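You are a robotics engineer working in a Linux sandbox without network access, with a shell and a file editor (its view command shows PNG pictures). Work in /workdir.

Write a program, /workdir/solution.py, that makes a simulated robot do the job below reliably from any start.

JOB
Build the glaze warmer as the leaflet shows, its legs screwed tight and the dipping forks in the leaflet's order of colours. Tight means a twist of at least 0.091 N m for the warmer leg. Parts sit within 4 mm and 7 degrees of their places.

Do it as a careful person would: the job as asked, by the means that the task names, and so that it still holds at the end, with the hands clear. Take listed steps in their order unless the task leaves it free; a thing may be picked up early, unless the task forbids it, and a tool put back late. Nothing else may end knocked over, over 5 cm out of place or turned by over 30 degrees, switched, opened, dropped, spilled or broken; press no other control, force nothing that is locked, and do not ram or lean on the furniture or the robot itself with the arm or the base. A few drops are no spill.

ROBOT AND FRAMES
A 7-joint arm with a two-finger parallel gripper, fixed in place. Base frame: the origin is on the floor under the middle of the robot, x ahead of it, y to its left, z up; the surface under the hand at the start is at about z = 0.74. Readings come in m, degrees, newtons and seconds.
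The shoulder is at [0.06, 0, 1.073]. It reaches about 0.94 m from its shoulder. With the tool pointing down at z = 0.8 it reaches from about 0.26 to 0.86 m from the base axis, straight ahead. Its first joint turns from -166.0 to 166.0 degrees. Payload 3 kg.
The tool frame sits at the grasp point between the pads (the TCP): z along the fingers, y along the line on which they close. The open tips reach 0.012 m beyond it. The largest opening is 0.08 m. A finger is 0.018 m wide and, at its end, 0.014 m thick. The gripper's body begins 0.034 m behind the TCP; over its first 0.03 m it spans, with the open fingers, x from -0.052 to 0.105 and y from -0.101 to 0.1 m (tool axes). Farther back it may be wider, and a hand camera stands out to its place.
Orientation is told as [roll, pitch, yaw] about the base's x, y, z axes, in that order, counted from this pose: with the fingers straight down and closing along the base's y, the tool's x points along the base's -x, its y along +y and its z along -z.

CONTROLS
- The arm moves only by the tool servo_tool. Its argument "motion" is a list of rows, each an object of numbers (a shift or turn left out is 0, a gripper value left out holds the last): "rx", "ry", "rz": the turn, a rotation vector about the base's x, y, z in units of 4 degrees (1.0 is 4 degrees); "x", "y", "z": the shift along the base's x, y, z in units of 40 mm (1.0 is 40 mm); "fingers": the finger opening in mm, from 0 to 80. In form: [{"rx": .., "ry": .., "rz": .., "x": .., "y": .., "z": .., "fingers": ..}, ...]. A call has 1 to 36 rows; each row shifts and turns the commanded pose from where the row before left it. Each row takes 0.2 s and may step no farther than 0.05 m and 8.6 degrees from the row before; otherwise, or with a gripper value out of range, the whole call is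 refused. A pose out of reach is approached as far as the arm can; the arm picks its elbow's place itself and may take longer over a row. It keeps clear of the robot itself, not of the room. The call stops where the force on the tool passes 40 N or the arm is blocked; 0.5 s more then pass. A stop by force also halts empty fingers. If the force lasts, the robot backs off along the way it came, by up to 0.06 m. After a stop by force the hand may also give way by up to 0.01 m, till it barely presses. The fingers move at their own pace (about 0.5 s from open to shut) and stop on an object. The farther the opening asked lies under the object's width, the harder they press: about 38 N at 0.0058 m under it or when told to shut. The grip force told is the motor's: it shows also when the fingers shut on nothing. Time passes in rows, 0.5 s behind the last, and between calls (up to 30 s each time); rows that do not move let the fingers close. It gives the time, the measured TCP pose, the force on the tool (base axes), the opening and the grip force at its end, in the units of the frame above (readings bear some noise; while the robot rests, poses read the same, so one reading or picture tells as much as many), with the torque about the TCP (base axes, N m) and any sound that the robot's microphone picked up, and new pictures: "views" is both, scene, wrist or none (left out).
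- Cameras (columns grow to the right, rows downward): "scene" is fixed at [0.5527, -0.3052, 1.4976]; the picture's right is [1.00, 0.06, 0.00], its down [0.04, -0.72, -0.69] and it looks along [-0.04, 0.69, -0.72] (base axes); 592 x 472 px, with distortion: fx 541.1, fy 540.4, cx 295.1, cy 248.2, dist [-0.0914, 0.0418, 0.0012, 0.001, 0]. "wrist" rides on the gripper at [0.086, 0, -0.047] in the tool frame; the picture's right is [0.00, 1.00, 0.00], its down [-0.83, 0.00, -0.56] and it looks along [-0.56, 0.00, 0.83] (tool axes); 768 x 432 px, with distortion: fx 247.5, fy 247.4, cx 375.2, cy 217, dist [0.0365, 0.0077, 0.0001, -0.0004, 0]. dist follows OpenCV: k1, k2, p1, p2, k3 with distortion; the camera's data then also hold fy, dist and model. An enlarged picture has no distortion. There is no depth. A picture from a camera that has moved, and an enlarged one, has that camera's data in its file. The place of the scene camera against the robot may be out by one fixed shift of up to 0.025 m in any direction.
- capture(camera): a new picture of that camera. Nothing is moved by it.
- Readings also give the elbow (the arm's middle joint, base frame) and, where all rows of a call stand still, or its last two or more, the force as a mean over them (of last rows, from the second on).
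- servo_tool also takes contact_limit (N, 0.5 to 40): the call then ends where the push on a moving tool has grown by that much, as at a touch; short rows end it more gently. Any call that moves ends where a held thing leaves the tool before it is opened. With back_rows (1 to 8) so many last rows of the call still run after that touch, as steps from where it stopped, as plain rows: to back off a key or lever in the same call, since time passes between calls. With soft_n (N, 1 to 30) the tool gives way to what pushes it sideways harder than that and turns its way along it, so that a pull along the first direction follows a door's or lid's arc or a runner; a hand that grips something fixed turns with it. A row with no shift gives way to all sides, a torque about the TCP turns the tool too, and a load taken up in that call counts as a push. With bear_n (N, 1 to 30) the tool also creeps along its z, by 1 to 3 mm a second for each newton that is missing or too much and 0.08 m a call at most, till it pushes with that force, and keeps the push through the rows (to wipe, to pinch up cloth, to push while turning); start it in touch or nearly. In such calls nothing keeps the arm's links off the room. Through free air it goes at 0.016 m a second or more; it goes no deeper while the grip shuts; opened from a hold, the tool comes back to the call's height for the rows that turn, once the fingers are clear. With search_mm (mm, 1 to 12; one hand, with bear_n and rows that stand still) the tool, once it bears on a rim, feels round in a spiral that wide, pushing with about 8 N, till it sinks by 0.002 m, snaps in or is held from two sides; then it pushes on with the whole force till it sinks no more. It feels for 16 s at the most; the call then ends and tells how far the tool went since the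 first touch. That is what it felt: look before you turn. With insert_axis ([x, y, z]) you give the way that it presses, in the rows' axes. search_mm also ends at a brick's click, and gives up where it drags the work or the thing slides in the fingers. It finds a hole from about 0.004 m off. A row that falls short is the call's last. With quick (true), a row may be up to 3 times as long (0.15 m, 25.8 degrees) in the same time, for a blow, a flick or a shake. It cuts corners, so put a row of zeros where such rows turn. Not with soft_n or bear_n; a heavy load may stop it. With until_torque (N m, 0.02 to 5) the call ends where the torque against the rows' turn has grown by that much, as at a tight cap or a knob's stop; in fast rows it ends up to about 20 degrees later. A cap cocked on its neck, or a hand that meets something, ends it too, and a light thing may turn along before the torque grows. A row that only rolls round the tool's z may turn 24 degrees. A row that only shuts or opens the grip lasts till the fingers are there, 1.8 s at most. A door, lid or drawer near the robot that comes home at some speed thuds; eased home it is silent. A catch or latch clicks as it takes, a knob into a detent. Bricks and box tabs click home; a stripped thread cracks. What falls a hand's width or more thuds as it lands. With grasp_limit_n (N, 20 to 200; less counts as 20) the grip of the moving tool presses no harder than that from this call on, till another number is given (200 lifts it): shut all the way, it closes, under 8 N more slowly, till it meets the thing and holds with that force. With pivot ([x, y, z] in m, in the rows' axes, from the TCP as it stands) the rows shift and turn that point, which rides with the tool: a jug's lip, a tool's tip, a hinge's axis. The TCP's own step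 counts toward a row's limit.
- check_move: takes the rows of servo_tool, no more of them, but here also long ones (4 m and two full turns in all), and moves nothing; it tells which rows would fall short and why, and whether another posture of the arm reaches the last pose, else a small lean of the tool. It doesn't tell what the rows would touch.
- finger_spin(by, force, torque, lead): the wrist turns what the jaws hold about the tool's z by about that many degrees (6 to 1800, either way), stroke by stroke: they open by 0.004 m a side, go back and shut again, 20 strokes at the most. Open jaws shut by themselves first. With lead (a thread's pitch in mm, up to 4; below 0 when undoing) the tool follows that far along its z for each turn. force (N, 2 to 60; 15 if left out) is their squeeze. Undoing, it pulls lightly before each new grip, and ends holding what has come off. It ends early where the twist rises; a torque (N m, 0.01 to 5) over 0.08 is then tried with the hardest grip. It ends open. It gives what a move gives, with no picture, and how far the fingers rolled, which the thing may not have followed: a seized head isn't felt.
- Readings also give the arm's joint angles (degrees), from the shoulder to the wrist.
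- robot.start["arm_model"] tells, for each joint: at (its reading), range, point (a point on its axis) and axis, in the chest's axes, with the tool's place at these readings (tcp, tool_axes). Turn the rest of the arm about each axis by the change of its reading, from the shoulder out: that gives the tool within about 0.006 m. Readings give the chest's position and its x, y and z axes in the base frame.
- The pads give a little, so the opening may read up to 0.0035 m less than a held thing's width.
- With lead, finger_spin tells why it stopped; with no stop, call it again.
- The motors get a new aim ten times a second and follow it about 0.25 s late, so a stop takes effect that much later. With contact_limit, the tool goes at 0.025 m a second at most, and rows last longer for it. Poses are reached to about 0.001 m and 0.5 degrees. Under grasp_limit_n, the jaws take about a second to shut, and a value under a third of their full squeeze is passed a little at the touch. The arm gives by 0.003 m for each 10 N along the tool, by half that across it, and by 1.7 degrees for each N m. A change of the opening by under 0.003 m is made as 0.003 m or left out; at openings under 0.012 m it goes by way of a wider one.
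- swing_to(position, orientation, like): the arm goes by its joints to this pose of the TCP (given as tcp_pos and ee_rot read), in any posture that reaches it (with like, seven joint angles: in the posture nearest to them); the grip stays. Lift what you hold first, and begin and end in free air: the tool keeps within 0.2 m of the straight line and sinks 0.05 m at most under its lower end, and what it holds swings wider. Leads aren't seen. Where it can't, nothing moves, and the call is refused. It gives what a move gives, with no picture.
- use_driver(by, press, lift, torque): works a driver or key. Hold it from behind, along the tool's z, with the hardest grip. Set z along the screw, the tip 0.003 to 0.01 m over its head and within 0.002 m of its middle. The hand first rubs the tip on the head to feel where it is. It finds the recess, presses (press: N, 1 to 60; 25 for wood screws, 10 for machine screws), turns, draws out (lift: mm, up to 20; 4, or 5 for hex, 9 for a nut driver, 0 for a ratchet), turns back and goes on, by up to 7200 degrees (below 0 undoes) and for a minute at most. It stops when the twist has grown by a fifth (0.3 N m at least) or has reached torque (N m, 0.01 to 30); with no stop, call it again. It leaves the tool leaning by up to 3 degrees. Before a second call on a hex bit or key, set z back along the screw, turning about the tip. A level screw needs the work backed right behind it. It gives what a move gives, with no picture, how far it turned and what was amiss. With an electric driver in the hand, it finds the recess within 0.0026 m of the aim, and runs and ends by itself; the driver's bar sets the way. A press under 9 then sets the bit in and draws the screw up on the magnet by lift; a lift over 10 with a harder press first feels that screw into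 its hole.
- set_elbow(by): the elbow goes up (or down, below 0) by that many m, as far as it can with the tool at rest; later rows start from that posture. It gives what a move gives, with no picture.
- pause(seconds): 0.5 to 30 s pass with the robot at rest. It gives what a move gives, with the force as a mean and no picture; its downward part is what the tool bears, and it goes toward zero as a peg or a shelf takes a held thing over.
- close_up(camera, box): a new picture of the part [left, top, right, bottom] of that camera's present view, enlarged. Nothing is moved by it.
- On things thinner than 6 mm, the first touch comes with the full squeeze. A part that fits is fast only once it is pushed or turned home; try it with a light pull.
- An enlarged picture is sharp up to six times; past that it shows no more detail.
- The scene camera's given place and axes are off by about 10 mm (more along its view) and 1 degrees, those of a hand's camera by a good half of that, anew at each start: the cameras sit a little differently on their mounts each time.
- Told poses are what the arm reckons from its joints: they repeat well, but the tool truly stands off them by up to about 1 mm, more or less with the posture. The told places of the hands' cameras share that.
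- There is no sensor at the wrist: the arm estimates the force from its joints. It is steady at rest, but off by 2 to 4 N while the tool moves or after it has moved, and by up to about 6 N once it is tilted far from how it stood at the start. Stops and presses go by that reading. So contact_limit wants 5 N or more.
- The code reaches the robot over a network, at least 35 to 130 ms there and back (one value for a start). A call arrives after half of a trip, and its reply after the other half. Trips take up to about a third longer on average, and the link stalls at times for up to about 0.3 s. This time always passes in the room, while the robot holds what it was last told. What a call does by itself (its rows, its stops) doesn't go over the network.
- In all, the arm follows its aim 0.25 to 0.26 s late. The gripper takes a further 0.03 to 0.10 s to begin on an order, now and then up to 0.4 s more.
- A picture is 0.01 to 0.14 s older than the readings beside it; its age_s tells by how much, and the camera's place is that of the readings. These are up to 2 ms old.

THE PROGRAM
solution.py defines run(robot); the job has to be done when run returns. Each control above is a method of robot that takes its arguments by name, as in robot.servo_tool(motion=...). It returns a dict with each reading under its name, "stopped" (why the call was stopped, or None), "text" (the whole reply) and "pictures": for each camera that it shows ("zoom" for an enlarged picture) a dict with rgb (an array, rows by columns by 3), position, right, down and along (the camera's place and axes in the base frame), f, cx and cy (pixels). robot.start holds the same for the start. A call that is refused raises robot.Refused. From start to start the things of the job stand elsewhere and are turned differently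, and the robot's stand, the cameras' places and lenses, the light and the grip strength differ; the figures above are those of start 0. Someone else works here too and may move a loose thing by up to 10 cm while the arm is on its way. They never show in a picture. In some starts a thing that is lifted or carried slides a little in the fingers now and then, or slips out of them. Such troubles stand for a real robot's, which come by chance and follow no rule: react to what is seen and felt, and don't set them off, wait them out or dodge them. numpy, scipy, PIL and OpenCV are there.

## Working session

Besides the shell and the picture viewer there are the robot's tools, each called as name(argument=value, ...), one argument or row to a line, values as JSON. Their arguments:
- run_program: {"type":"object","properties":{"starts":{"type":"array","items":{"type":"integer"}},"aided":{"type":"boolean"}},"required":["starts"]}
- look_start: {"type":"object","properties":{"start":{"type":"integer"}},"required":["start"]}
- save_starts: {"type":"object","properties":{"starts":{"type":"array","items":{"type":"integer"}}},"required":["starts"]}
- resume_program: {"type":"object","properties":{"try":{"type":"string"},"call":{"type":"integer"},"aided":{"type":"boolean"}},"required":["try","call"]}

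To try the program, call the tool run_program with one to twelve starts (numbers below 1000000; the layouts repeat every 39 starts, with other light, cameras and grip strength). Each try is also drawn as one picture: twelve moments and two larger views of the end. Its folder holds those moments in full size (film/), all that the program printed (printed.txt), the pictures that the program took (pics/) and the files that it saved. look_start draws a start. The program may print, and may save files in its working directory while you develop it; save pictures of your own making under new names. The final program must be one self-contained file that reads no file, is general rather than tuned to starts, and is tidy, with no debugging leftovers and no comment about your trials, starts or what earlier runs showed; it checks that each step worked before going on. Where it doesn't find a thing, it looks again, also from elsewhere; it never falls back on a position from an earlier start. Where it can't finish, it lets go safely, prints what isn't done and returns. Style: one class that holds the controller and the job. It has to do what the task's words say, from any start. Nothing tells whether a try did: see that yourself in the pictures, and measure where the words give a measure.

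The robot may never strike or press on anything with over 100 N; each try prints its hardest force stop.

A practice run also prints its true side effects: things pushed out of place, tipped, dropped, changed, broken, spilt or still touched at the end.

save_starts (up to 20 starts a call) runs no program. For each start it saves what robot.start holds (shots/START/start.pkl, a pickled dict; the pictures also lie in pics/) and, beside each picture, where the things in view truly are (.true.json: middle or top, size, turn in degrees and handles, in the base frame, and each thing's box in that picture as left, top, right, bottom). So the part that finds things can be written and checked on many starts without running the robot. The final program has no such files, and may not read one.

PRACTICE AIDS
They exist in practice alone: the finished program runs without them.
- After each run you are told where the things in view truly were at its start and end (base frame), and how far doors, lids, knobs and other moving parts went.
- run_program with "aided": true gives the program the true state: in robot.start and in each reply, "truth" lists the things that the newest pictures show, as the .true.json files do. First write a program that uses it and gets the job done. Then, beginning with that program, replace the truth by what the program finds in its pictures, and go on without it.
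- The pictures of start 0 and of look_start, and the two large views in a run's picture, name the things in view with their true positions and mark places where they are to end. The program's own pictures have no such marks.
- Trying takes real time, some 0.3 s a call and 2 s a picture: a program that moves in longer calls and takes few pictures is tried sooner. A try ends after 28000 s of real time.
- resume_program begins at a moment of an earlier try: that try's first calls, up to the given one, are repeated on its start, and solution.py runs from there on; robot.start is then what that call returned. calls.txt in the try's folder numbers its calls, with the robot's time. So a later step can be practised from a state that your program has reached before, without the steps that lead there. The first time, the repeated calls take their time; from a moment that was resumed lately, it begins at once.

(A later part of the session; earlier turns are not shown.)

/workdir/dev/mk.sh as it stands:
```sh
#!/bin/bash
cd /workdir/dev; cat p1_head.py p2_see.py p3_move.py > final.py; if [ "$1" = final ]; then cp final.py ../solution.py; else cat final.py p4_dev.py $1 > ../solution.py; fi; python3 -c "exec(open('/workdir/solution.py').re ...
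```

View /workdir/runs/038_start153/film.png

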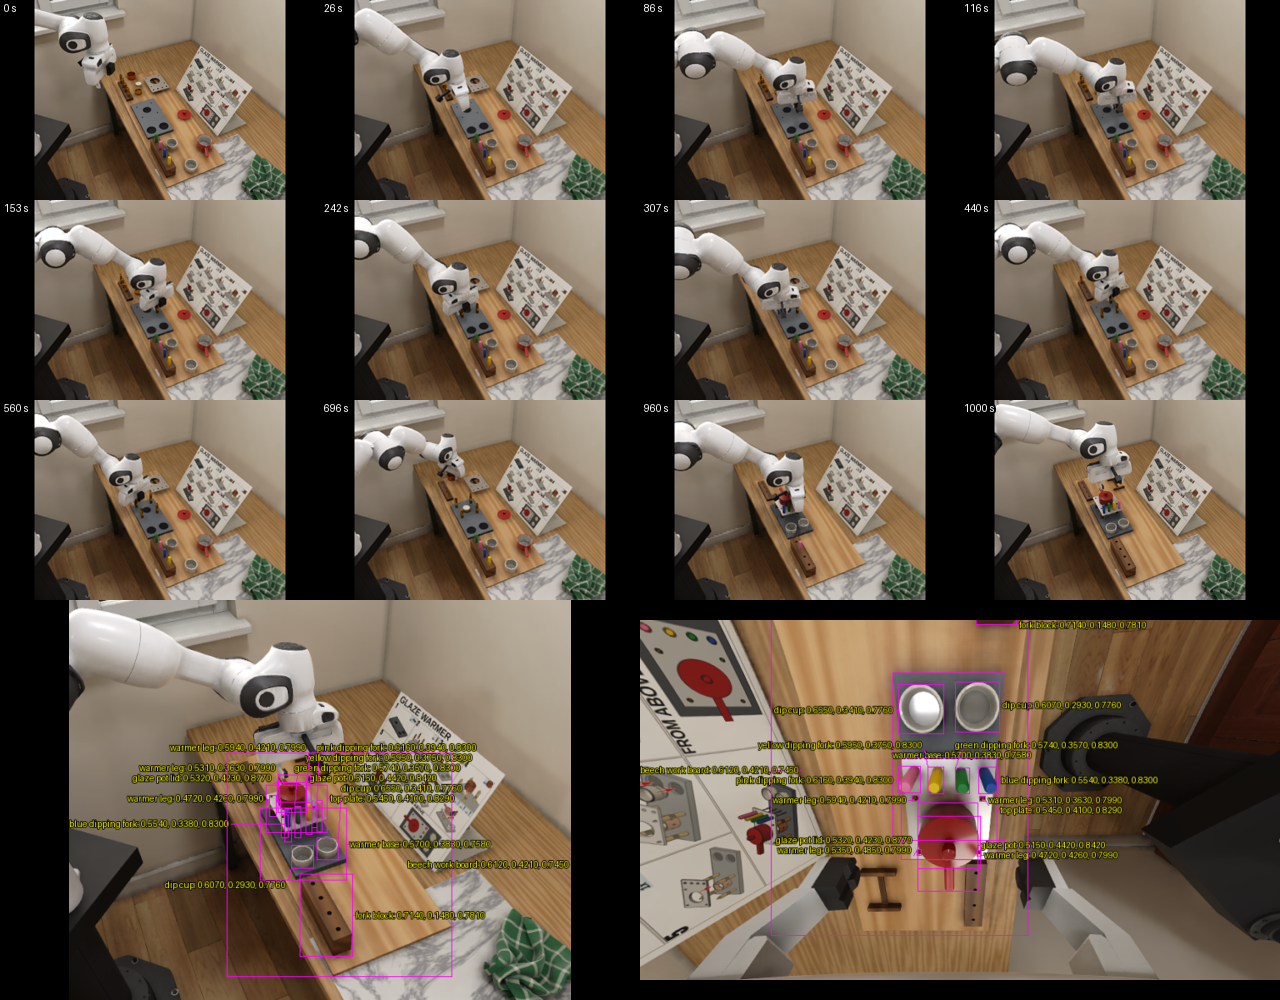

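```bash
cd /workdir; dev/mk.sh final; sed -n 215,625p solution.py
```

```text
1647 ../solution.py
def twist(values):
    return frame(values[:3], Rotation.from_rotvec(values[3:]).as_matrix())


def carry(pose, points):
    return points @ pose[:3, :3].T + pose[:3, 3]


def local(pose, points):
    return (points - pose[:3, 3]) @ pose[:3, :3]


def shifted(pose, offset):
    return frame(pose[:3, 3] + offset, pose[:3, :3])


def yaw_of(pose):
    return np.degrees(np.arctan2(pose[1, 0], pose[0, 0]))


def lean_of(pose):
    return np.degrees(np.arccos(np.clip(pose[2, 2], -1, 1)))


def heading(degrees):
    return turn(degrees)[:, 0]


def bearing(position):
    return np.degrees(np.arctan2(position[1] - SHOULDER[1], position[0] - SHOULDER[0]))


def apart(a, b):
    return np.linalg.norm((a - b)[..., :2], axis=-1)


def levelled(pose, level):
    return at_level(frame(pose[:3, 3], turn(yaw_of(pose))), level)


def laid(place, axis):
    """The pose of a rod with this axis, its y level and its x upward."""
    return frame(place, turn(np.degrees(np.arctan2(-axis[1], -axis[0])), -np.degrees(np.arccos(axis[2]))))


def fallen(kind, pose):
    """Whether this is a rod that lies or leans."""
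    return kind.slim and lean_of(pose) > 5


def misfit(kind, a, b):
    """How far the thing's edges lie apart at most in the two poses."""
    return np.linalg.norm(carry(a, kind.points) - carry(b, kind.points), axis=1).max()


def at_level(pose, level):
    return shifted(pose, (level - pose[2, 3]) * UP)


# ---- The arm's reach and ways ----

def angles_of(tool):
    """The tool's yaw, pitch and roll, the yaw counted the way that the wrist can turn."""
    axes, middle = tool[:3, :3] @ FINGERS_DOWN, bearing(tool[:3, 3]) + WRIST_MIDDLE
    pitch, roll = np.degrees([-np.arcsin(axes[2, 0]), np.arctan2(axes[2, 1], axes[2, 2])])
    return np.array([middle + wrap(yaw_of(axes) - middle), pitch, roll])


def wrist_of(tool):
    """Where the forearm ends for this pose."""
    back = tool[:3, 3] - WRIST_BACK * tool[:3, 2]
    return back - WRIST_ASIDE * unit(tool[:3, :2] @ ((back - SHOULDER) @ tool[:3, :2]))


def stretch(tool):
    return np.linalg.norm(wrist_of(tool) - SHOULDER)


def slant_of(tool):
    return 180 - lean_of(tool)


def strain(tool):
    """How much the tool's slant speaks against this pose."""
    slant = slant_of(tool)
    return slant * (0.3 + slant / 200) if slant < 57 else np.inf


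def wrist_joints(tool):
    """The wrist's three angles for this pose, with the elbow up: the forearm's roll, the bend, the hand's roll."""
    wrist, fingers = wrist_of(tool), tool[:3, 2]
    for _ in range(2):
        span = np.linalg.norm(wrist - SHOULDER)
        inner = np.arccos(np.clip((span ** 2 + FOREARM ** 2 - UPPER_ARM ** 2) / (2 * span * FOREARM), -1, 1))
        forearm = turn(bearing(wrist), np.degrees(inner - np.arcsin((wrist - SHOULDER)[2] / span)) + FOREARM_KINK)
        hinge = unit(np.cross(forearm[:, 0], fingers))
        wrist = tool[:3, 3] - WRIST_BACK * fingers + WRIST_ASIDE * np.cross(hinge, fingers)
    (along, side, up), (x, y, _) = fingers @ forearm, hinge @ tool[:3, :3]
    return np.degrees([np.arctan2(side, -up), np.arccos(along), np.arctan2(x, y)])


def reachable(tool):
    aside = angles_of(tool)[0] - bearing(tool[:3, 3]) - WRIST_MIDDLE
    return stretch(tool) < ARM_LENGTH and abs(aside) < WRIST_SPAN and strain(tool) < np.inf


def supple(tool):
    """Whether the wrist is far enough from its ends and from being straight to move truly at this pose."""
    if slant_of(tool) < 20:
        return True
    roll, bend, spin = wrist_joints(tool)
    aside = angles_of(tool)[0] - bearing(tool[:3, 3])
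    return abs(roll) < 105 and bend > 22 and abs(wrap(spin + aside) - aside + WRIST_MIDDLE) < WRIST_SPAN


def drawn_in(tool):
    """The pose, brought toward the robot by as much as it lies beyond the arm's reach."""
    return shifted(tool, min(0.0, ARM_LENGTH - stretch(tool)) * heading(bearing(tool[:3, 3])))


def at_ease(tool):
    """The pose, brought so near and so upright that the tool can turn there at will."""
    place = tool[:3, 3] - max(0.0, apart(tool[:3, 3], SHOULDER) - 0.68) * heading(bearing(tool[:3, 3]))
    return frame(place, tool_axes(angles_of(tool)[0]) if slant_of(tool) > 20 else tool[:3, :3])


def path(start, end, stride=0.03, eased=True):
    """The poses after start on the straight way to end."""
    a, b, way = angles_of(start), angles_of(end), end[:3, 3] - start[:3, 3]
    count = int(np.ceil(max(1.0, np.linalg.norm(way) / stride, np.linalg.norm(b - a) / 5)))
    shares = np.arange(1, count + 1) / count
    return [frame(start[:3, 3] + share * way, tool_axes(*(a + share * (b - a))))
            for share in (shares ** 2 * (3 - 2 * shares) if eased else shares)]


def row_between(a, b):
    spin = Rotation.from_matrix(b[:3, :3] @ a[:3, :3].T).as_rotvec(degrees=True)
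    return dict(zip(("x", "y", "z", "rx", "ry", "rz"), np.r_[(b[:3, 3] - a[:3, 3]) / 0.04, spin / 4].tolist()))


# ---- Holds ----

def hold(reach, width, odd, shut=None, raised=0.0):
    """A way to hold a thing: the tool's pose in its frame before and after the fingers shut.

    odd tells how much speaks against it. The fingers go down by raised more, as far as there is room.
    """
    return SimpleNamespace(reach=reach, shut=reach if shut is None else shut, width=width, odd=odd, raised=raised)


def pads_at(point, axes):
    return frame(point, axes) @ frame(-PAD_MIDDLE * UP)


def grasps(kind, pitch=0, shallow=False):
    """The holds across the thing with this lean of the tool."""
    lean, odd = np.radians(abs(pitch)), 12 * (abs(pitch) > 15) + max(0, abs(pitch) - 30) / 2 + 18 * shallow
    height = (kind.tips + 0.7 * kind.slack * shallow) * MM + PAD_HALF * (np.cos(lean) + np.sin(lean))
    return [hold(pads_at([0, y * MM, height], tool_axes(yaw, pitch)), kind.width * MM, odd) for y, yaw in kind.holds]


def pinches(kind, roll):
    """The holds on a vessel's handle or wall with this lean of the tool; a wall tips to meet the pads."""
    found = []
    for angle, side in product(kind.walls, (-1, 1)):
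        inner, outer, _, top = kind.tubes[0]
        point, yaw = (inner + outer) / 2 * heading(angle) + (top - PAD_HALF) * UP, angle + 90 * side
        reach, shut = pads_at(point, tool_axes(yaw, 0, side * roll)), pads_at(point, tool_axes(yaw))
        found.append(hold(reach, outer - inner, 15, shut))
    for (point, width), yaw, side in product(kind.handles, (0, 180), (-1, 1)):
        found.append(hold(pads_at(MM * np.array(point), tool_axes(yaw, side * roll)), width * MM, 25))
    return found


def slants(kind, pitch, skew=0):
    """The holds across a fallen rod with this angle between it and the tool; shutting swings it by skew."""
    angle, axes = np.radians(abs(pitch)), tool_axes(0 if pitch > 0 else 180, pitch)
    raised = (PAD_HALF + MM) * (abs(np.cos(angle)) + np.sin(angle)) + (2.5 - kind.width / 2) * MM
    points = [[raised, 0, z * MM] for z in steps(*kind.shaft, 13)]
    return [hold(pads_at(point, turn(0, 0, skew) @ axes), kind.width * MM, abs(skew) / 2, pads_at(point, axes), raised)
            for point in points]


def seating_holds(kind, lying):
    """The holds in which a part can be seated, in families of equal lean."""
    if lying:
        return [slants(kind, side * pitch) for pitch in (45, 40, 50, 35, 55, 25, 15) for side in (-1, 1)]
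    if kind.slim:
        return [grasps(kind)]
    return [grasps(kind, pitch, shallow) for shallow in (False, True) for pitch in sorted(range(-30, 31, 5), key=abs)]


def moving_holds(kind, pose):
    """The holds in which a part at this pose can be taken to another place on the board."""
    if fallen(kind, pose):
        return [held for pitch in range(45, 136, 15) for side in (-1, 1) for skew in range(-45, 46, 15)
                for held in slants(kind, side * pitch, skew)]
    families = seating_holds(kind, False) + [pinches(kind, roll) for roll in range(0, 31, 5)]
    if lean_of(pose) > 20:
        families += [grasps(kind, side * pitch) for pitch in range(35, 71, 5) for side in (-1, 1)]
    return [held for held in sum(families, []) if gap_to(HAND, local(held.reach, kind.cloud)) > 0]


def resting(kind, place, yaw):
    """The pose of a part at rest with its middle over that place of the board; rods lie."""
    if kind.slim:
        return laid(place, heading(yaw)) @ frame(MM * np.array([kind.width / 2, 0, -np.mean(kind.body)]))
    return frame(place, turn(yaw))


def tipping(kind, held):
    """How a part that is to stand is tipped on its rim when let go, to spare the tool a lean of over 30 degrees."""
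    excess = 0 if kind.slim else np.radians(max(0, slant_of(held.shut) - 30))
    side = unit(held.shut[:3, 2] * [1, 1, 0])
    rim = frame(kind.bounds[:, 1].max() * side)
    return rim @ twist(np.r_[0, 0, 0, excess * np.cross(UP, side)]) @ np.linalg.inv(rim)


def all_turns(pose):
    return [pose @ frame([0, 0, 0], turn(yaw)) for yaw in ALL_ROUND]


def top_of(thing):
    return carry(thing.pose, thing.kind.cloud)[:, 2].max()


def way_out(tool):
    """The steepest direction in which the fingers can leave what is between them, scaled to a rise of 1."""
    way = UP - tool[2, 1] * tool[:3, 1]
    return way / max(way[2], 0.1)


def jaws(held, spare):
    """The opening that leaves spare (mm) on each side of the hold."""
    skew = np.arccos(min(1.0, held.reach[:3, 1] @ held.shut[:3, 1]))
    return np.clip((held.width + 2 * spare * MM + 2 * PAD_HALF * np.sin(skew)) / np.cos(skew), 0.014, 0.08)


# ---- Room ----

def box_distance(boxes, points):
    """Each point's distance from the nearest of the boxes; below 0 inside."""
    gap = np.maximum(boxes[:, 0::2] - points[..., None, :], points[..., None, :] - boxes[:, 1::2])
    return (np.linalg.norm(np.maximum(gap, 0), axis=-1) + np.minimum(gap.max(-1), 0)).min(-1)


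def corners(boxes):
    return boxes[:, list(product((0, 1), (2, 3), (4, 5)))].reshape(-1, 3)


def gap_to(boxes, points):
    """The least distance between the boxes and the points, 0.03 m at most."""
    near = np.all((points > boxes[:, 0::2].min(0) - 0.03) & (points < boxes[:, 1::2].max(0) + 0.03), axis=1)
    return box_distance(boxes, points[near]).min(initial=0.03)


def finger_boxes(opening):
    gap = opening / 2 / MM
    one = [(-10, 10, gap, gap + 14.5, -6, 12), (-11, 11, gap + 9, gap + 21, -16, -6),
           (-12, 12, gap + 14, gap + 27, -34, -16)]
    return MM * np.array(one + [(x0, x1, -y1, -y0, z0, z1) for x0, x1, y0, y1, z0, z1 in one])


def inside(kind, points, skin):
    """Which points, in the thing's frame, lie deeper in its body than skin."""
    radius, height = np.hypot(points[..., 0], points[..., 1]), points[..., 2]
    hit = np.zeros(height.shape, bool)
    for r0, r1, z0, z1 in kind.tubes:
        hit |= (radius > r0 + skin * (r0 > 0)) & (radius < r1 - skin) & (height > z0 + skin) & (height < z1 - skin)
    for box in kind.boxes:
        hit |= np.all((points > box[0::2] + skin) & (points < box[1::2] - skin), axis=-1)
    for x, y, r in kind.bores:
        hit &= np.hypot(points[..., 0] - x, points[..., 1] - y) > r + skin
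    return hit


# ---- Seeing ----

def outline(kind, pose, eye):
    """Points and tangents of the thing's edges as seen from eye, in the base frame."""
    sight = local(pose, eye) - kind.points
    sight -= kind.tangents * np.sum(sight * kind.tangents, axis=1, keepdims=True)
    sine = np.minimum(np.abs(kind.radii) / (np.linalg.norm(sight, axis=1, keepdims=True) + 1e-9), 1)
    flank = kind.radii * np.sqrt(1 - sine ** 2) * np.cross(kind.tangents, unit(sight))
    points = kind.points + flank + np.abs(kind.radii) * sine * unit(sight) + kind.cores * np.sign(flank)
    return carry(pose, points), kind.tangents @ pose[:3, :3].T


def project(view, points):
    q = local(view.pose, points)
    depth = np.maximum(q[..., 2], 1e-3)
    x, y = np.clip(q[..., 0] / depth, -3, 3), np.clip(q[..., 1] / depth, -3, 3)
    k1, k2, p1, p2, _ = view.dist
    r = x * x + y * y
    gain = 1 + k1 * r + k2 * r * r
    bent = [x * gain + 2 * p1 * x * y + p2 * (r + 2 * x * x), y * gain + p1 * (r + 2 * y * y) + 2 * p2 * x * y]
    return np.stack(bent, -1) * view.focal + view.centre


def on_level(view, pixels, level):
    """Where the sight lines through these pixels meet the height level."""
    lens = np.array([[view.focal[0], 0, view.centre[0]], [0, view.focal[1], view.centre[1]], [0, 0, 1]])
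    flat = cv2.undistortPoints(np.array(pixels, float).reshape(-1, 1, 2), lens, view.dist).reshape(-1, 2)
    rays = np.column_stack([flat, np.ones(len(flat))]) @ view.pose[:3, :3].T
    return view.pose[:3, 3] + rays * ((level - view.pose[2, 3]) / np.minimum(rays[:, 2], -1e-3))[:, None]


def in_picture(view, pixels, margin=2):
    return np.all((pixels > margin) & (pixels < np.array(view.rgb.shape[1::-1]) - 1 - margin), axis=-1)


def sample(image, pixels, method=cv2.INTER_LINEAR):
    pixels = np.clip(pixels, -9, 9999).astype(np.float32)
    return cv2.remap(image, pixels[..., 0], pixels[..., 1], method, borderMode=cv2.BORDER_REPLICATE)


def edge_field(image, floor):
    """Each pixel's edge direction as a doubled angle, of length 1 for an edge well over floor."""
    gx, gy = (cv2.Sobel(image, cv2.CV_32F, *order, scale=1 / 8) for order in ((1, 0), (0, 1)))
    xx, yy, xy = (gx * gx).sum(-1), (gy * gy).sum(-1), (gx * gy).sum(-1)
    return np.dstack([xx - yy, 2 * xy]) / (xx + yy + floor ** 2)[..., None]


def normals(view, points, tangents):
    pixels = project(view, points)
    along = unit(project(view, points + 1e-4 * tangents) - pixels)
    return pixels, np.stack([along[..., 1], -along[..., 0]], -1)


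def nearest_edges(view, points, tangents, window):
    """For each model point: the edge pixel within window (m) across it, its normal, and if there is one."""
    pixels, across = normals(view, points, tangents)
    span = max(2.0, window * view.focal[0] / np.median(local(view.pose, points)[:, 2]))
    offsets = np.arange(-np.ceil(span) - 1.5, np.ceil(span) + 1.6, 0.5)
    profile = sample(view.tone, pixels[:, None] + across[:, None] * offsets[:, None], cv2.INTER_CUBIC)
    slope = np.linalg.norm(profile[:, 2:] - profile[:, :-2], axis=2)
    before, at, after, offsets = slope[:, :-2], slope[:, 1:-1], slope[:, 2:], offsets[2:-2]
    merit = np.where((at >= before) & (at >= after), at * np.exp(-(offsets / span) ** 2), 0)
    best = np.arange(len(points)), merit.argmax(1)
    bend = np.minimum(before[best] - 2 * at[best] + after[best], -1e-6)
    offset = offsets[best[1]] + 0.25 * np.clip((before[best] - after[best]) / bend, -1, 1)
    found = (merit[best] > 0) & (at[best] > view.faint) & in_picture(view, pixels, span)
    return pixels + across * offset[:, None], across, found


def disc_kernel(r0, r1, cell):
    size = int(r1 / cell) + 2
    radius = cell * np.hypot(*np.mgrid[-size:size + 1, -size:size + 1])
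    kernel = np.clip((r1 - radius) / cell + 0.5, 0, 1) * np.clip((radius - r0) / cell + 0.5 + (r0 == 0), 0, 1)
    return (kernel / kernel.sum()).astype(np.float32)


def peaks(score, count, spacing):
    """The (row, column) of the highest separate peaks."""
    score, found = score.copy(), []
    for _ in range(count):
        row, column = np.unravel_index(score.argmax(), score.shape)
        found.append((row, column))
        cv2.circle(score, (int(column), int(row)), int(spacing), -1e3, -1)
    return found


def floor_grid(low, high, cell):
    x, y = np.meshgrid(np.arange(low[0], high[0], cell), np.arange(low[1], high[1], cell))
    return np.dstack([x, y, 0 * x])


def grid_under(views, level, cell):
    """A grid of the floor that holds what the views show at the height level."""
    middles = [on_level(view, [np.array(view.rgb.shape[1::-1]) / 2], level)[0] for view in views]
    area = np.array(middles + [view.pose[:3, 3] for view in views])
    return floor_grid(area.min(0) - 0.27, area.max(0) + 0.27, cell)


def blobs(mask, least):
    """Centre and area of each patch of the mask, the largest first."""
    _, _, stats, centres = cv2.connectedComponentsWithStats(mask.astype(np.uint8))
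    found = [(centre, area) for centre, area in zip(centres[1:], stats[1:, cv2.CC_STAT_AREA]) if area >= least]
    return sorted(found, key=lambda blob: -blob[1])


def spindles(mask):
    """The two end pixels of the mask's largest patches, each both ways round."""
    _, labels, stats, _ = cv2.connectedComponentsWithStats(mask.astype(np.uint8))
    found = []
    for label in 1 + np.argsort(-stats[1:, cv2.CC_STAT_AREA])[:3]:
        pixels = np.argwhere(labels == label)[:, ::-1]
        if len(pixels) > 80:
            middle, axis = pixels.mean(0), np.linalg.eigh(np.cov(pixels.T))[1][:, 1]
            ends = middle + np.outer(np.percentile((pixels - middle) @ axis, [0, 100]), axis)
            found += [ends, ends[::-1]]
    return found


def triangulate(views, sightings, length, level):
    """The ends of a rod of this length that the views show at these pixels, and the misfit (m)."""
    def misses(values):
        ends = values.reshape(2, 3)
        found = [[np.linalg.norm(ends[1] - ends[0]) - length]]
        for view, pixels in zip(views, sightings):
            x, y = unit(pixels[1] - pixels[0])
            miss = (project(view, ends) - pixels) * local(view.pose, ends)[:, 2:] / view.focal
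            found += [miss @ [-y, x], miss @ [x, y] / 4]
        return np.concatenate(found)

    fit = least_squares(misses, on_level(views[0], sightings[0], level).ravel(), max_nfev=15)
    return fit.x.reshape(2, 3), np.linalg.norm(fit.fun)


class GlazeWarmer:
    """The robot's controller and the job."""
```

```bash
cd /workdir; sed -n 621,1036p solution.py
```

```text
    return fit.x.reshape(2, 3), np.linalg.norm(fit.fun)


class GlazeWarmer:
    """The robot's controller and the job."""

    def __init__(self, robot):
        self.robot = robot
        self.mount = np.eye(4)
        self.slate = np.full(3, 110.0)
        self.things = []
        self.held, self.hold, self.grip = None, None, None
        self.base = self.thing("base", frame([0, 0, WORKTOP + BOARD + SLAB]))
        self.ground = self.thing("board", np.eye(4))
        self.fork_order, self.floor, self.lost_at = None, None, None
        self.note(robot.start)
        self.wide = self.view(robot.start["pictures"]["wrist"])

    @staticmethod
    def thing(name, pose):
        return SimpleNamespace(name=name, kind=KINDS[name], pose=pose, home=pose, seat=None, tight=False)

    @property
    def board(self):
        return self.base.pose[2, 3] - SLAB

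    def named(self, name):
        return [thing for thing in self.things if thing.name == name]

    # ---- Pictures ----

    def view(self, picture, on_hand=True):
        left, _, right = np.linalg.svd(np.column_stack([picture[axis] for axis in ("right", "down", "along")]))
        told = frame(picture["position"], left @ right)
        rough = 16 * np.sqrt(picture["rgb"].astype(np.float32))
        tone = cv2.GaussianBlur(rough, (0, 0), 1.0)
        grain = np.median(np.linalg.norm(tone[:, 1:] - tone[:, :-1], axis=2))
        return SimpleNamespace(rgb=picture["rgb"], tone=tone, faint=max(2.5, 3 * grain), told=told,
                               pose=told @ self.mount if on_hand else told, field=None,
                               focal=np.array([picture["f"], picture.get("fy", picture["f"])]),
                               centre=np.array([picture["cx"], picture["cy"]]),
                               dist=np.array(picture.get("dist", np.zeros(5)), float),
                               tool=self.tool, opening=self.opening)

    def capture(self):
        return self.view(self.robot.capture(camera="wrist")["pictures"]["wrist"])

    def enlarge(self, low, high):
        """A close-up of the hand camera that holds the pixels from low to high."""
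        size = np.array(self.wide.rgb.shape[1::-1], float)
        low, high = np.clip(low, 0, size), np.clip(high, 0, size)
        half = size / 2 * np.clip(np.max((high - low) / size), 1 / 5.5, 0.9)
        middle = np.clip((low + high) / 2, half, size - half)
        box = [int(round(v)) for v in (*(middle - half), *(middle + half))]
        return self.view(self.robot.close_up(camera="wrist", box=box)["pictures"]["zoom"])

    def close_up(self, points, margin=0.012):
        """A close-up of these points and of the margin round them."""
        self.wide.pose = self.tool @ np.linalg.inv(self.wide.tool) @ self.wide.told @ self.mount
        pixels = project(self.wide, points)
        pad = margin * self.wide.focal[0] / np.median(local(self.wide.pose, points)[:, 2])
        return self.enlarge(pixels.min(0) - pad, pixels.max(0) + pad)

    def coloured(self, rgb, colour):
        """Which pixels have this colour."""
        balanced = rgb * (self.slate[1] / self.slate) + 8
        red, blue = np.log(balanced[..., 0] / balanced[..., 1]), np.log(balanced[..., 2] / balanced[..., 1])
        if colour == "warm":
            return red - blue > 0.25
        r0, r1, b0, b1 = COLOURS["grey" if colour == "white" else colour]
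        lit = balanced.max(-1) > (1.35 if colour == "white" else 0.3) * self.slate[1]
        return lit & (red > r0) & (red < r1) & (blue > b0) & (blue < b1)

    # ---- Fitting a thing's edges to pictures ----

    def visible(self, view, thing, pose):
        """Which of the thing's edge points the view shows, the fingers and other things considered."""
        def in_the_way(other):
            ends = local(other.pose, corners(np.column_stack([rays.min((0, 1)), rays.max((0, 1))]).reshape(1, 6)))
            low, high = other.kind.bounds[:, 0::2], other.kind.bounds[:, 1::2]
            return np.any(np.all((low < ends.max(0)) & (high > ends.min(0)), 1))

        eye = view.pose[:3, 3]
        points, _ = outline(thing.kind, pose, eye)
        seen = in_picture(view, project(view, points), 4) & (local(view.pose, points)[:, 2] > 0.02)
        if not seen.any():
            return seen
        sight, length = unit(eye - points[seen])[:, None], np.linalg.norm(eye - points[seen], axis=1)[:, None]
        rays = points[seen, None] + sight * np.minimum(length, np.arange(MM, 0.22, 1.5 * MM))[..., None]
        hidden = inside(thing.kind, local(pose, rays), 0.4 * MM).any(1)
        for other in self.things:
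            if other is not thing and other.name != "plate rest" and in_the_way(other):
                own = local(other.pose, rays)
                hidden |= inside(other.kind, own, 1.5 * MM).any(1)
                hidden |= inside(other.kind, own if len(other.kind.tubes) else own[:, 6:], -MM).any(1)
        near_hand = points[seen, None] + sight * (length - np.arange(0.06, 0.125, 2 * MM)).clip(0)[..., None]
        hidden |= box_distance(finger_boxes(view.opening), local(view.tool, near_hand)).min(1) < 0.7 * MM
        seen[seen] = ~hidden
        return seen

    def edge_scores(self, views, thing, middle, poses, blur):
        """For poses round middle, how well the outline lies on the views' edges, blurred by blur (m)."""
        poses = np.array(poses)
        total = np.zeros(len(poses))
        for view in views:
            seen = self.visible(view, thing, middle) | (not thing.kind.round and thing is not self.held)
            if seen.sum() < 8:
                continue
            if view.field is None:
                view.field = edge_field(view.tone, 1.5 * view.faint)
            field = cv2.GaussianBlur(view.field, (0, 0), max(
                0.5, blur * view.focal[0] / max(0.05, local(view.pose, middle[:3, 3])[2])))
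            points, tangents = outline(thing.kind, middle, view.pose[:3, 3])
            points, tangents = local(middle, points[seen][::2]), tangents[seen][::2] @ middle[:3, :3]
            axes = poses[:, :3, :3].transpose(0, 2, 1)
            pixels, across = normals(view, points @ axes + poses[:, None, :3, 3], tangents @ axes)
            edge = sample(field, pixels) * in_picture(view, pixels)[..., None]
            x, y = across[..., 0], across[..., 1]
            total += np.sum(edge[..., 0] * (x * x - y * y) + edge[..., 1] * 2 * x * y, axis=1)
        return total

    def best_of(self, views, thing, middle, poses, blur):
        return poses[self.edge_scores(views, thing, middle, poses, blur).argmax()]

    def refine(self, views, thing, pose, spread, pivot=None, windows=(1.5, 1.0, 0.7, 0.5)):
        """Draws the pose onto the views' edges, and tells which share of its outline lies on one.

        spread gives the likely shifts (mm) and turns (degrees) in the frame pivot.
        """
        pivot = frame(pose[:3, 3]) if pivot is None else pivot
        spread = np.r_[MM * np.array(spread[:3]), np.radians(spread[3:])]
        sights = [(view, self.visible(view, thing, pose)) for view in views]
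        sights = [(view, seen) for view, seen in sights if seen.sum() >= 8]
        if not sights:
            return pose, 0.0
        start, change = np.linalg.inv(pivot) @ pose, np.zeros(6)
        for window in (*windows, windows[-1]):
            pose = pivot @ twist(change) @ start
            slopes, misses, hits = [], [], []
            for view, seen in sights:
                points, tangents = (a[seen] for a in outline(thing.kind, pose, view.pose[:3, 3]))
                edges, across, found = nearest_edges(view, points, tangents, window * MM)
                pixels, arm = project(view, points), points - pivot[:3, 3]
                blur = np.maximum(0.6, 0.2 * MM * view.focal[0] / local(view.pose, points)[:, 2])
                motions = [*pivot[:3, :3].T, *(np.cross(axis, arm) for axis in pivot[:3, :3].T)]
                slope = np.column_stack([np.sum((project(view, points + 1e-5 * motion) - pixels) * across, 1)
                                         for motion in motions]) / 1e-5
                miss = np.sum((edges - pixels) * across, 1) / blur
                slopes.append((slope / blur[:, None] * spread)[found])
                misses.append(miss[found])
                hits.append(found & (np.abs(miss) < 2))
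            slope, miss, step = np.vstack(slopes), np.concatenate(misses), np.zeros(6)
            for _ in range(5):
                weight = min(1.0, 40 / max(len(miss), 1)) / (1 + ((miss - slope @ step) / (2 * window)) ** 2)
                step = np.linalg.solve(slope.T @ (weight[:, None] * slope) + np.eye(6),
                                       slope.T @ (weight * miss) - change / np.maximum(spread, 1e-12))
            change = change + step * spread
        return pivot @ twist(change) @ start, np.concatenate(hits).mean()

    def facing(self, views, thing, pose):
        """Turns the pose about its upright till the thing's tail lies where the views show it."""
        colour, marks = thing.kind.tail
        poses = np.array([pose @ frame([0, 0, 0], turn(angle)) for angle in range(0, 360, 2)])
        points, votes = np.array([carry(pose, MM * np.array(marks)) for pose in poses]), 0
        for view in views:
            pixels = project(view, points)
            votes = votes + (self.coloured(sample(view.rgb, pixels), colour) & in_picture(view, pixels)).sum(1)
        return self.best_of(views, thing, pose, poses[votes >= 0.7 * votes.max()], MM)

    def settle(self, views, thing, pose, within, depths=(0,)):
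        """Fits a standing thing within that distance (m) of the pose, nearer or farther by depths (mm)."""
        sight = pose[:3, 3] - views[0].pose[:3, 3]
        cell = max(within / 7, 0.6 * MM)
        span = steps(-within, within, cell)
        pose = self.best_of(views, thing, pose, [shifted(pose, [x, y, 0] + sight / sight[2] * z * MM)
                                                 for z in depths for x in span for y in span], 0.6 * cell)
        if thing.kind.tail:
            pose = self.facing(views, thing, pose)
        if not thing.kind.round:
            pose = self.best_of(views, thing, pose, [pose @ frame([0, 0, 0], turn(a)) for a in steps(-6, 6, 0.5)], cell)
        spread = (3, 3, 0.5 if thing.kind.slim else 1.5, 0, 0, 0 if thing.kind.round else 3)
        return self.refine(views, thing, pose, spread)

    # ---- Finding things ----

    def spot_base(self, view, low, high, cell):
        """The base's pose from the pattern of its three dark recesses, or None."""
        grid = floor_grid(low, high, cell) + self.base.pose[2, 3] * UP
        pixels = project(view, grid)
        flat = np.log(sample(view.rgb, pixels).astype(np.float32) + 10)
        light, tint = flat.mean(-1), np.abs(flat[..., 0] - flat[..., 2])
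        pit, rim = disc_kernel(0, 0.019, cell), disc_kernel(0.027, 0.034, cell)
        around = cv2.filter2D(light, -1, rim)
        uneven = np.sqrt(np.maximum(cv2.filter2D(light ** 2, -1, rim) - around ** 2, 0))
        dark = around - cv2.filter2D(light, -1, pit) - uneven - cv2.filter2D(tint, -1, rim)
        dark *= in_picture(view, pixels)
        spots = [(grid[at], dark[at]) for at in peaks(dark, 12, 0.03 / cell) if dark[at] > 0.05]
        best, most = None, 0.0
        for (a, dark_a), (b, dark_b), (c, dark_c) in product(spots, repeat=3):
            towards = (b + c) / 2 - a
            pose = frame(a, turn(np.degrees(np.arctan2(towards[1], towards[0]))))
            miss = np.abs(local(pose, np.array([b, c]))[:, :2] - MM * np.array(CUP_HOLES)).max()
            if miss < 0.014 and min(dark_a, dark_b, dark_c) > most:
                best, most = shifted(pose, (towards - 0.145 * unit(towards)) * 2 / 3), min(dark_a, dark_b, dark_c)
        return best

    def calibrate(self, views):
        """Fits the camera's true place on its mount and the base's pose to views from several sides."""
        def arrange(values):
            self.mount = twist(values[:6])
            self.base.pose = shifted(start, values[6:9]) @ frame([0, 0, 0], turn(np.degrees(values[9])))
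            for view in views:
                view.pose = view.told @ self.mount

        def misses(values):
            arrange(values)
            points = carry(self.base.pose, self.base.kind.points)
            return np.concatenate([np.sum((project(view, points[index]) - edges) * across, 1)
                                   for view, index, edges, across in marks] + [30 * values[:6]])

        start, values = self.base.pose, np.zeros(10)
        fitted = [self.settle([view], self.base, self.settle([view], self.base, start, 0.025)[0], 0.004,
                              steps(-18, 18, 3))[0] for view in views]
        marks = []
        for view, pose in zip(views, fitted):
            pose, share = self.refine([view], self.base, pose, (5, 5, 8, 1.5, 1.5, 2), windows=(3, 2, 1.2, 0.7))
            if share > 0.6:
                index = np.flatnonzero(self.visible(view, self.base, pose))
                points, tangents = (a[index] for a in outline(self.base.kind, pose, view.pose[:3, 3]))
                edges, across, found = nearest_edges(view, points, tangents, 0.7 * MM)
                marks.append((view, index[found], edges[found], across[found]))
        if len(marks) < max(4, len(views) - 1):
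            return False
        for scale in (10.0, 0.7):
            fit = least_squares(misses, values, loss="soft_l1", f_scale=scale, x_scale=MM)
            values = fit.x
        arrange(values)
        slate = carry(self.base.pose, MM * ([80, 0, 0] + 22 * circle(40)))
        self.slate = np.mean([np.median(sample(view.rgb, project(view, slate)[None])[0], 0)
                              for view, *_ in marks], axis=0)
        return np.median(np.abs(fit.fun)) < 1.0

    def unclaimed(self, view, colour, height=0):
        """The pixels of this colour that no known part of at least this height covers."""
        mask = self.coloured(view.rgb, colour).astype(np.uint8)
        for thing in self.things:
            glaring = thing.name == "plate" and colour == "white" and not thing.seat
            if glaring or (len(thing.kind.tubes) and thing.kind.top >= height):
                pixels = project(view, carry(thing.pose, thing.kind.cloud))
                if in_picture(view, pixels).any():
                    cv2.fillConvexPoly(mask, cv2.convexHull(pixels.astype(np.int32)), 0)
        return mask

    def likelihood(self, views, kind, grid, cell):
        """For each place on the grid, how well the views show this kind standing there."""
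        total, weights = np.zeros(grid.shape[:2], np.float32), 1e-3
        for view in views:
            ground, colour, edge = grid + (self.board + kind.stands * MM) * UP, 1.0, 0.0
            for name, z, r0, r1 in kind.patches:
                mask = self.unclaimed(view, name, kind.top).astype(np.float32)
                flat = sample(mask, project(view, ground + z * MM * UP))
                colour = colour * cv2.filter2D(flat, -1, disc_kernel(r0 * MM, r1 * MM, cell)).clip(0)
            for z, r in kind.rims:
                pixels = project(view, ground + z * MM * UP)
                field = edge_field(sample(view.tone, pixels), 3 * view.faint)
                ring = disc_kernel(r * MM - cell / 2, r * MM + cell / 2, cell)
                y, x = np.mgrid[:len(ring), :len(ring)] - len(ring) // 2
                for channel, wave in enumerate((np.cos, np.sin)):
                    kernel = (ring * wave(2 * np.arctan2(y, x))).astype(np.float32)
                    edge = edge + cv2.filter2D(field[..., channel], -1, kernel) / len(kind.rims)
            whole = cv2.filter2D(in_picture(view, pixels).astype(np.float32), -1, ring) > 0.9
            weight = whole * (0.3 / np.linalg.norm(ground - view.pose[:3, 3], axis=-1)) ** 4
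            total += weight * colour ** (1 / len(kind.patches)) * edge.clip(0)
            weights = weights + weight
        return (total / weights).astype(np.float32)

    def detect(self, views, name, count):
        """Up to count poses at which the views show such a thing standing, known things apart."""
        probe, cell = self.thing(name, np.eye(4)), 1.5 * MM
        others = [thing.pose[:3, 3] for thing in self.things if len(thing.kind.tubes)]
        grid = grid_under(views, self.board, cell)
        score, found = self.likelihood(views, probe.kind, grid, cell), []
        for leaflet in self.named("leaflet"):
            along, _, before = np.moveaxis(local(leaflet.pose, grid + self.board * UP), -1, 0)
            score[(before < 0) & (np.abs(along) < SHEET_WIDTH * MM / 2)] = 0
        for at in peaks(score, count + 4, 0.02 / cell):
            if score[at] < max(0.12, 0.3 * score.max()) or any(apart(grid[at], o) < 0.015 for o in others):
                continue
            pose = frame(grid[at] + (self.board + probe.kind.stands * MM) * UP)
            near = sorted((view for view in views if in_picture(view, project(view, pose[:3, 3]), 15)),
                          key=lambda view: apart(view.pose[:3, 3], pose[:3, 3]))[:2]
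            if not near:
                continue
            if probe.kind.tail:
                pose = self.facing(near, probe, pose)
            fits = [self.settle([view], probe, pose, 0.003) for view in near]
            share = np.mean([share for _, share in fits])
            if share > 0.4:
                found.append((score[at] * share, fits[0][0]))
        return [pose for _, pose in sorted(found, key=lambda entry: -entry[0])[:count]]

    def settle_rod(self, views, thing, pose, within):
        """Fits a rod that lies or leans within that distance (m) of the pose; one view leaves its height as it is."""
        middle = frame(np.mean(thing.kind.body) * MM * UP, turn(0, 0 if len(views) > 1 else lean_of(pose) - 90))
        shifts, turns, none = steps(-within, within, MM), steps(-9, 9, 1.5), [0]
        sideways, upward, lengthwise = ((none, shifts, none, turns, none), (shifts, none, none, none, turns),
                                        (none, none, 2 * shifts, none, none))
        for ranges in [sideways, lengthwise] + [upward, sideways, lengthwise] * (len(views) > 1):
            pose = self.best_of(views, thing, pose, [
                pose @ middle @ frame([x, y, z], turn(0, pitch, roll)) @ np.linalg.inv(middle)
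                for x, y, z, roll, pitch in product(*ranges)], 0.8 * MM)
        doubt = 3 if len(views) > 1 else 0.7
        pose, share = self.refine(views, thing, pose, (doubt, 3, 3, 3, doubt, doubt), pose @ middle)
        sunk = max(0.0, self.board - carry(pose, thing.kind.cloud)[:, 2].min())
        return laid(pose[:3, 3] + sunk * UP, pose[:3, 2]), share

    def detect_rod(self, views, name):
        """The pose, if any, in which the views show a leg or fork that may have fallen, as a list."""
        probe, found = self.thing(name, np.eye(4)), []
        foot, head = MM * np.array(probe.kind.body)
        colour = probe.kind.patches[0][0]
        masks = [cv2.medianBlur(self.coloured(view.rgb, colour).astype(np.uint8), 5) for view in views]
        sights = [(view, spindles(cv2.medianBlur(self.unclaimed(view, colour), 5))) for view in views]
        guesses = [triangulate((a, b), pair, head - foot, self.board + 0.02)
                   for (a, in_a), (b, in_b) in combinations(sights, 2) for pair in product(in_a, in_b)]
        guesses = [guess for guess in guesses if guess[1] < 0.005 and guess[0][:, 2].min() > self.board - 0.02]
        marks = np.outer([foot + MM, foot + 3 * MM, head - MM, head - 3 * MM, foot - 4 * MM, head + 4 * MM], UP)
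        for ends, _ in sorted(guesses, key=lambda guess: guess[1])[:8]:
            axis = unit(ends[1] - ends[0])
            pose, share = self.settle_rod(views, probe, laid(ends[0] - foot * axis, axis), 0.004)
            filled = np.mean([sample(mask, project(view, carry(pose, marks))[None])[0] @ [1, 1, 1, 1, -2, -2]
                              for view, mask in zip(views, masks)]) / 4
            if share > 0.65 and pose[2, 2] > -0.7:
                found.append((share + filled / 2, pose if fallen(probe.kind, pose) else frame(pose[:3, 3])))
        return [pose for _, pose in sorted(found, key=lambda entry: -entry[0])[:1]]

    def heaps(self, views, kind):
        """The places in space at which two views or more most show a heap of this kind's colour and size."""
        colour, radius, cell = kind.patches[0][0], kind.bounds[:, 1].max(), 0.003
        grid, levels = grid_under(views, self.board, cell), self.board + steps(0, 0.135, 0.007)
        core, rim = disc_kernel(0, radius, cell), disc_kernel(1.2 * radius, 1.6 * radius, cell)
        total, count = np.zeros((2, len(levels), *grid.shape[:2]), np.float32)
        for view in views:
            mask = self.coloured(view.rgb, colour) * np.float32(0.4)
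            free = cv2.morphologyEx(self.unclaimed(view, colour), cv2.MORPH_CLOSE, np.ones((7, 7)))
            for contour in cv2.findContours(free, cv2.RETR_EXTERNAL, cv2.CHAIN_APPROX_SIMPLE)[0]:
                cv2.fillConvexPoly(mask, cv2.convexHull(contour), 1)
            for index, level in enumerate(levels):
                pixels = project(view, grid + level * UP)
                flat, seen = sample(mask, pixels), in_picture(view, pixels, 10)
                total[index] += seen * np.log((cv2.filter2D(flat, -1, core) - cv2.filter2D(flat, -1, rim)).clip(0.02))
                count[index] += seen
        score = np.exp(total / count.clip(1)) * (count > 1)
        return [grid[at] + levels[score[:, at[0], at[1]].argmax()] * UP for at in peaks(score.max(0), 3, radius / cell)]

    def tumbles(self, views, thing):
        """The likeliest rough poses of a part that may have landed askew or on other things."""
        def best(place, axis, cell):
            pose = laid(place - axis * thing.kind.top / 2, axis)
            shifts = cell * np.array(list(product(range(-4, 5), repeat=3)))
            scores = self.edge_scores(views, thing, pose, [shifted(pose, shift) for shift in shifts], cell / 2)
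            return -scores.max(), place + shifts[scores.argmax()], axis

        axes = [turn(yaw, lean)[:, 2] for lean in range(0, 91, 15)
                for yaw in steps(0, 360, 15 / max(np.sin(np.radians(lean)), 0.01))[1:]]
        guesses = [(0, place, axis) for place in self.heaps(views, thing.kind) for axis in axes]
        for cell, count in ((thing.kind.bounds[:, 1].max() / 6.5, 30), (2 * MM, 8)):
            guesses = [best(place, axis, cell) for _, place, axis in guesses]
            guesses = sorted(guesses, key=lambda guess: guess[0])[:count]
        poses = [laid(place - axis * thing.kind.top / 2, axis) for _, place, axis in guesses]
        return [self.facing(views, thing, pose) for pose in poses] if thing.kind.tail else poses

    def detect_stray(self, views, name):
        """The pose, if any, in which the views show a part that was moved or fell, as a list."""
        probe, found = self.thing(name, np.eye(4)), []
        half = probe.kind.top / 2 * UP
        for pose in self.detect(views, name, 1):
            pose, share = self.refine(views, probe, pose, (3, 3, 1, 0, 0, 0 if probe.kind.round else 3))
            found.append((share + 0.1, pose))
        for pose in [] if found and found[0][0] > 0.9 else self.tumbles(views, probe):
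            pose, share = self.refine(views, probe, pose, (3, 3, 3, 8, 8, 8), frame(carry(pose, half)),
                                      windows=(3, 2, 1.5, 1, 0.7, 0.5))
            if all(np.linalg.norm(carry(pose - other.pose, half)) > 0.015 for other in self.named(name)):
                found.append((share, pose if lean_of(pose) > 3 else levelled(pose, pose[2, 3])))
        return [pose for share, pose in sorted(found, key=lambda entry: -entry[0])[:1] if share > 0.72]

    def read_plan(self, view):
        """Reads the forks' order and the leaflet's pose from a close-up of the plan from above."""
        red = cv2.morphologyEx(self.coloured(view.rgb, "red").astype(np.uint8), cv2.MORPH_CLOSE, np.ones((7, 7)))
        depth = cv2.distanceTransform(red, cv2.DIST_L2, 5)
        depth[~in_picture(view, np.dstack(np.indices(depth.shape)[::-1]), min(depth.shape) / 4)] = 0
        radius = depth.max()
        if radius < 10:
            return None
        core = cv2.morphologyEx(red, cv2.MORPH_OPEN, (disc_kernel(0, 0.5 * radius, 1) > 0).astype(np.uint8))
        deepest = np.array(np.unravel_index(depth.argmax(), depth.shape)[::-1])
        pot = min(blobs(core, 1), key=lambda blob: np.linalg.norm(blob[0] - deepest))[0]
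        dots = [[centre for centre, area in blobs(self.coloured(view.rgb, colour), 0.02 * radius ** 2)
                 if area < 0.4 * radius ** 2 and 1.5 < np.linalg.norm(centre - pot) / radius < 4][:6]
                for colour in FORK_COLOURS]
        plan = np.array([(0, 0, 1)] + [(x, y, 1) for x, y in FORK_HOLES], float)
        for chosen in product(*dots):
            middle = np.mean(chosen, axis=0)
            leftward = np.array([middle[1] - pot[1], pot[0] - middle[0]])
            order = np.argsort(np.array(chosen) @ leftward)
            marks = np.vstack([pot, np.array(chosen)[order]])
            mapping = np.linalg.lstsq(plan, marks, rcond=None)[0]
            scales = np.linalg.svd(mapping[:2], compute_uv=False) * 37.5 / radius
            if np.abs(plan @ mapping - marks).max() < 0.08 * radius and 0.7 < scales[1] <= scales[0] < 1.8:
                level = self.board - BOARD + PLAN_POT[1] * MM * np.cos(SHEET_LEAN)
                a, b = on_level(view, [pot, middle], level)
                axes = turn(np.degrees(np.arctan2(b[1] - a[1], b[0] - a[0])), 0, 90 - np.degrees(SHEET_LEAN))
                return [FORK_COLOURS[i] for i in order], frame(a - axes[:, :2] @ PLAN_POT * MM, axes)
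        return None

    # ---- Moving ----
```

```bash
cd /workdir; python -m pyflakes solution.py 2>&1 | head; awk 'length>120' solution.py | wc -l; grep -n "open(\|np.load\|pickle\|truth\|print(" solution.py; cmp solution.py dev/final.py && md5sum solution.py
```

```text
python3.13: No module named pyflakes
0
1584:                print(f"Trying again, as {trouble}.")
1637:            print("The glaze warmer is built.")
1639:            print(f"Stopped, as {trouble}. Not done: {', '.join(left)}.")
1643:            print(f"The hand could not be drawn back, as {trouble}.")
6737e1411caaa17807981285f205a107  solution.py
```

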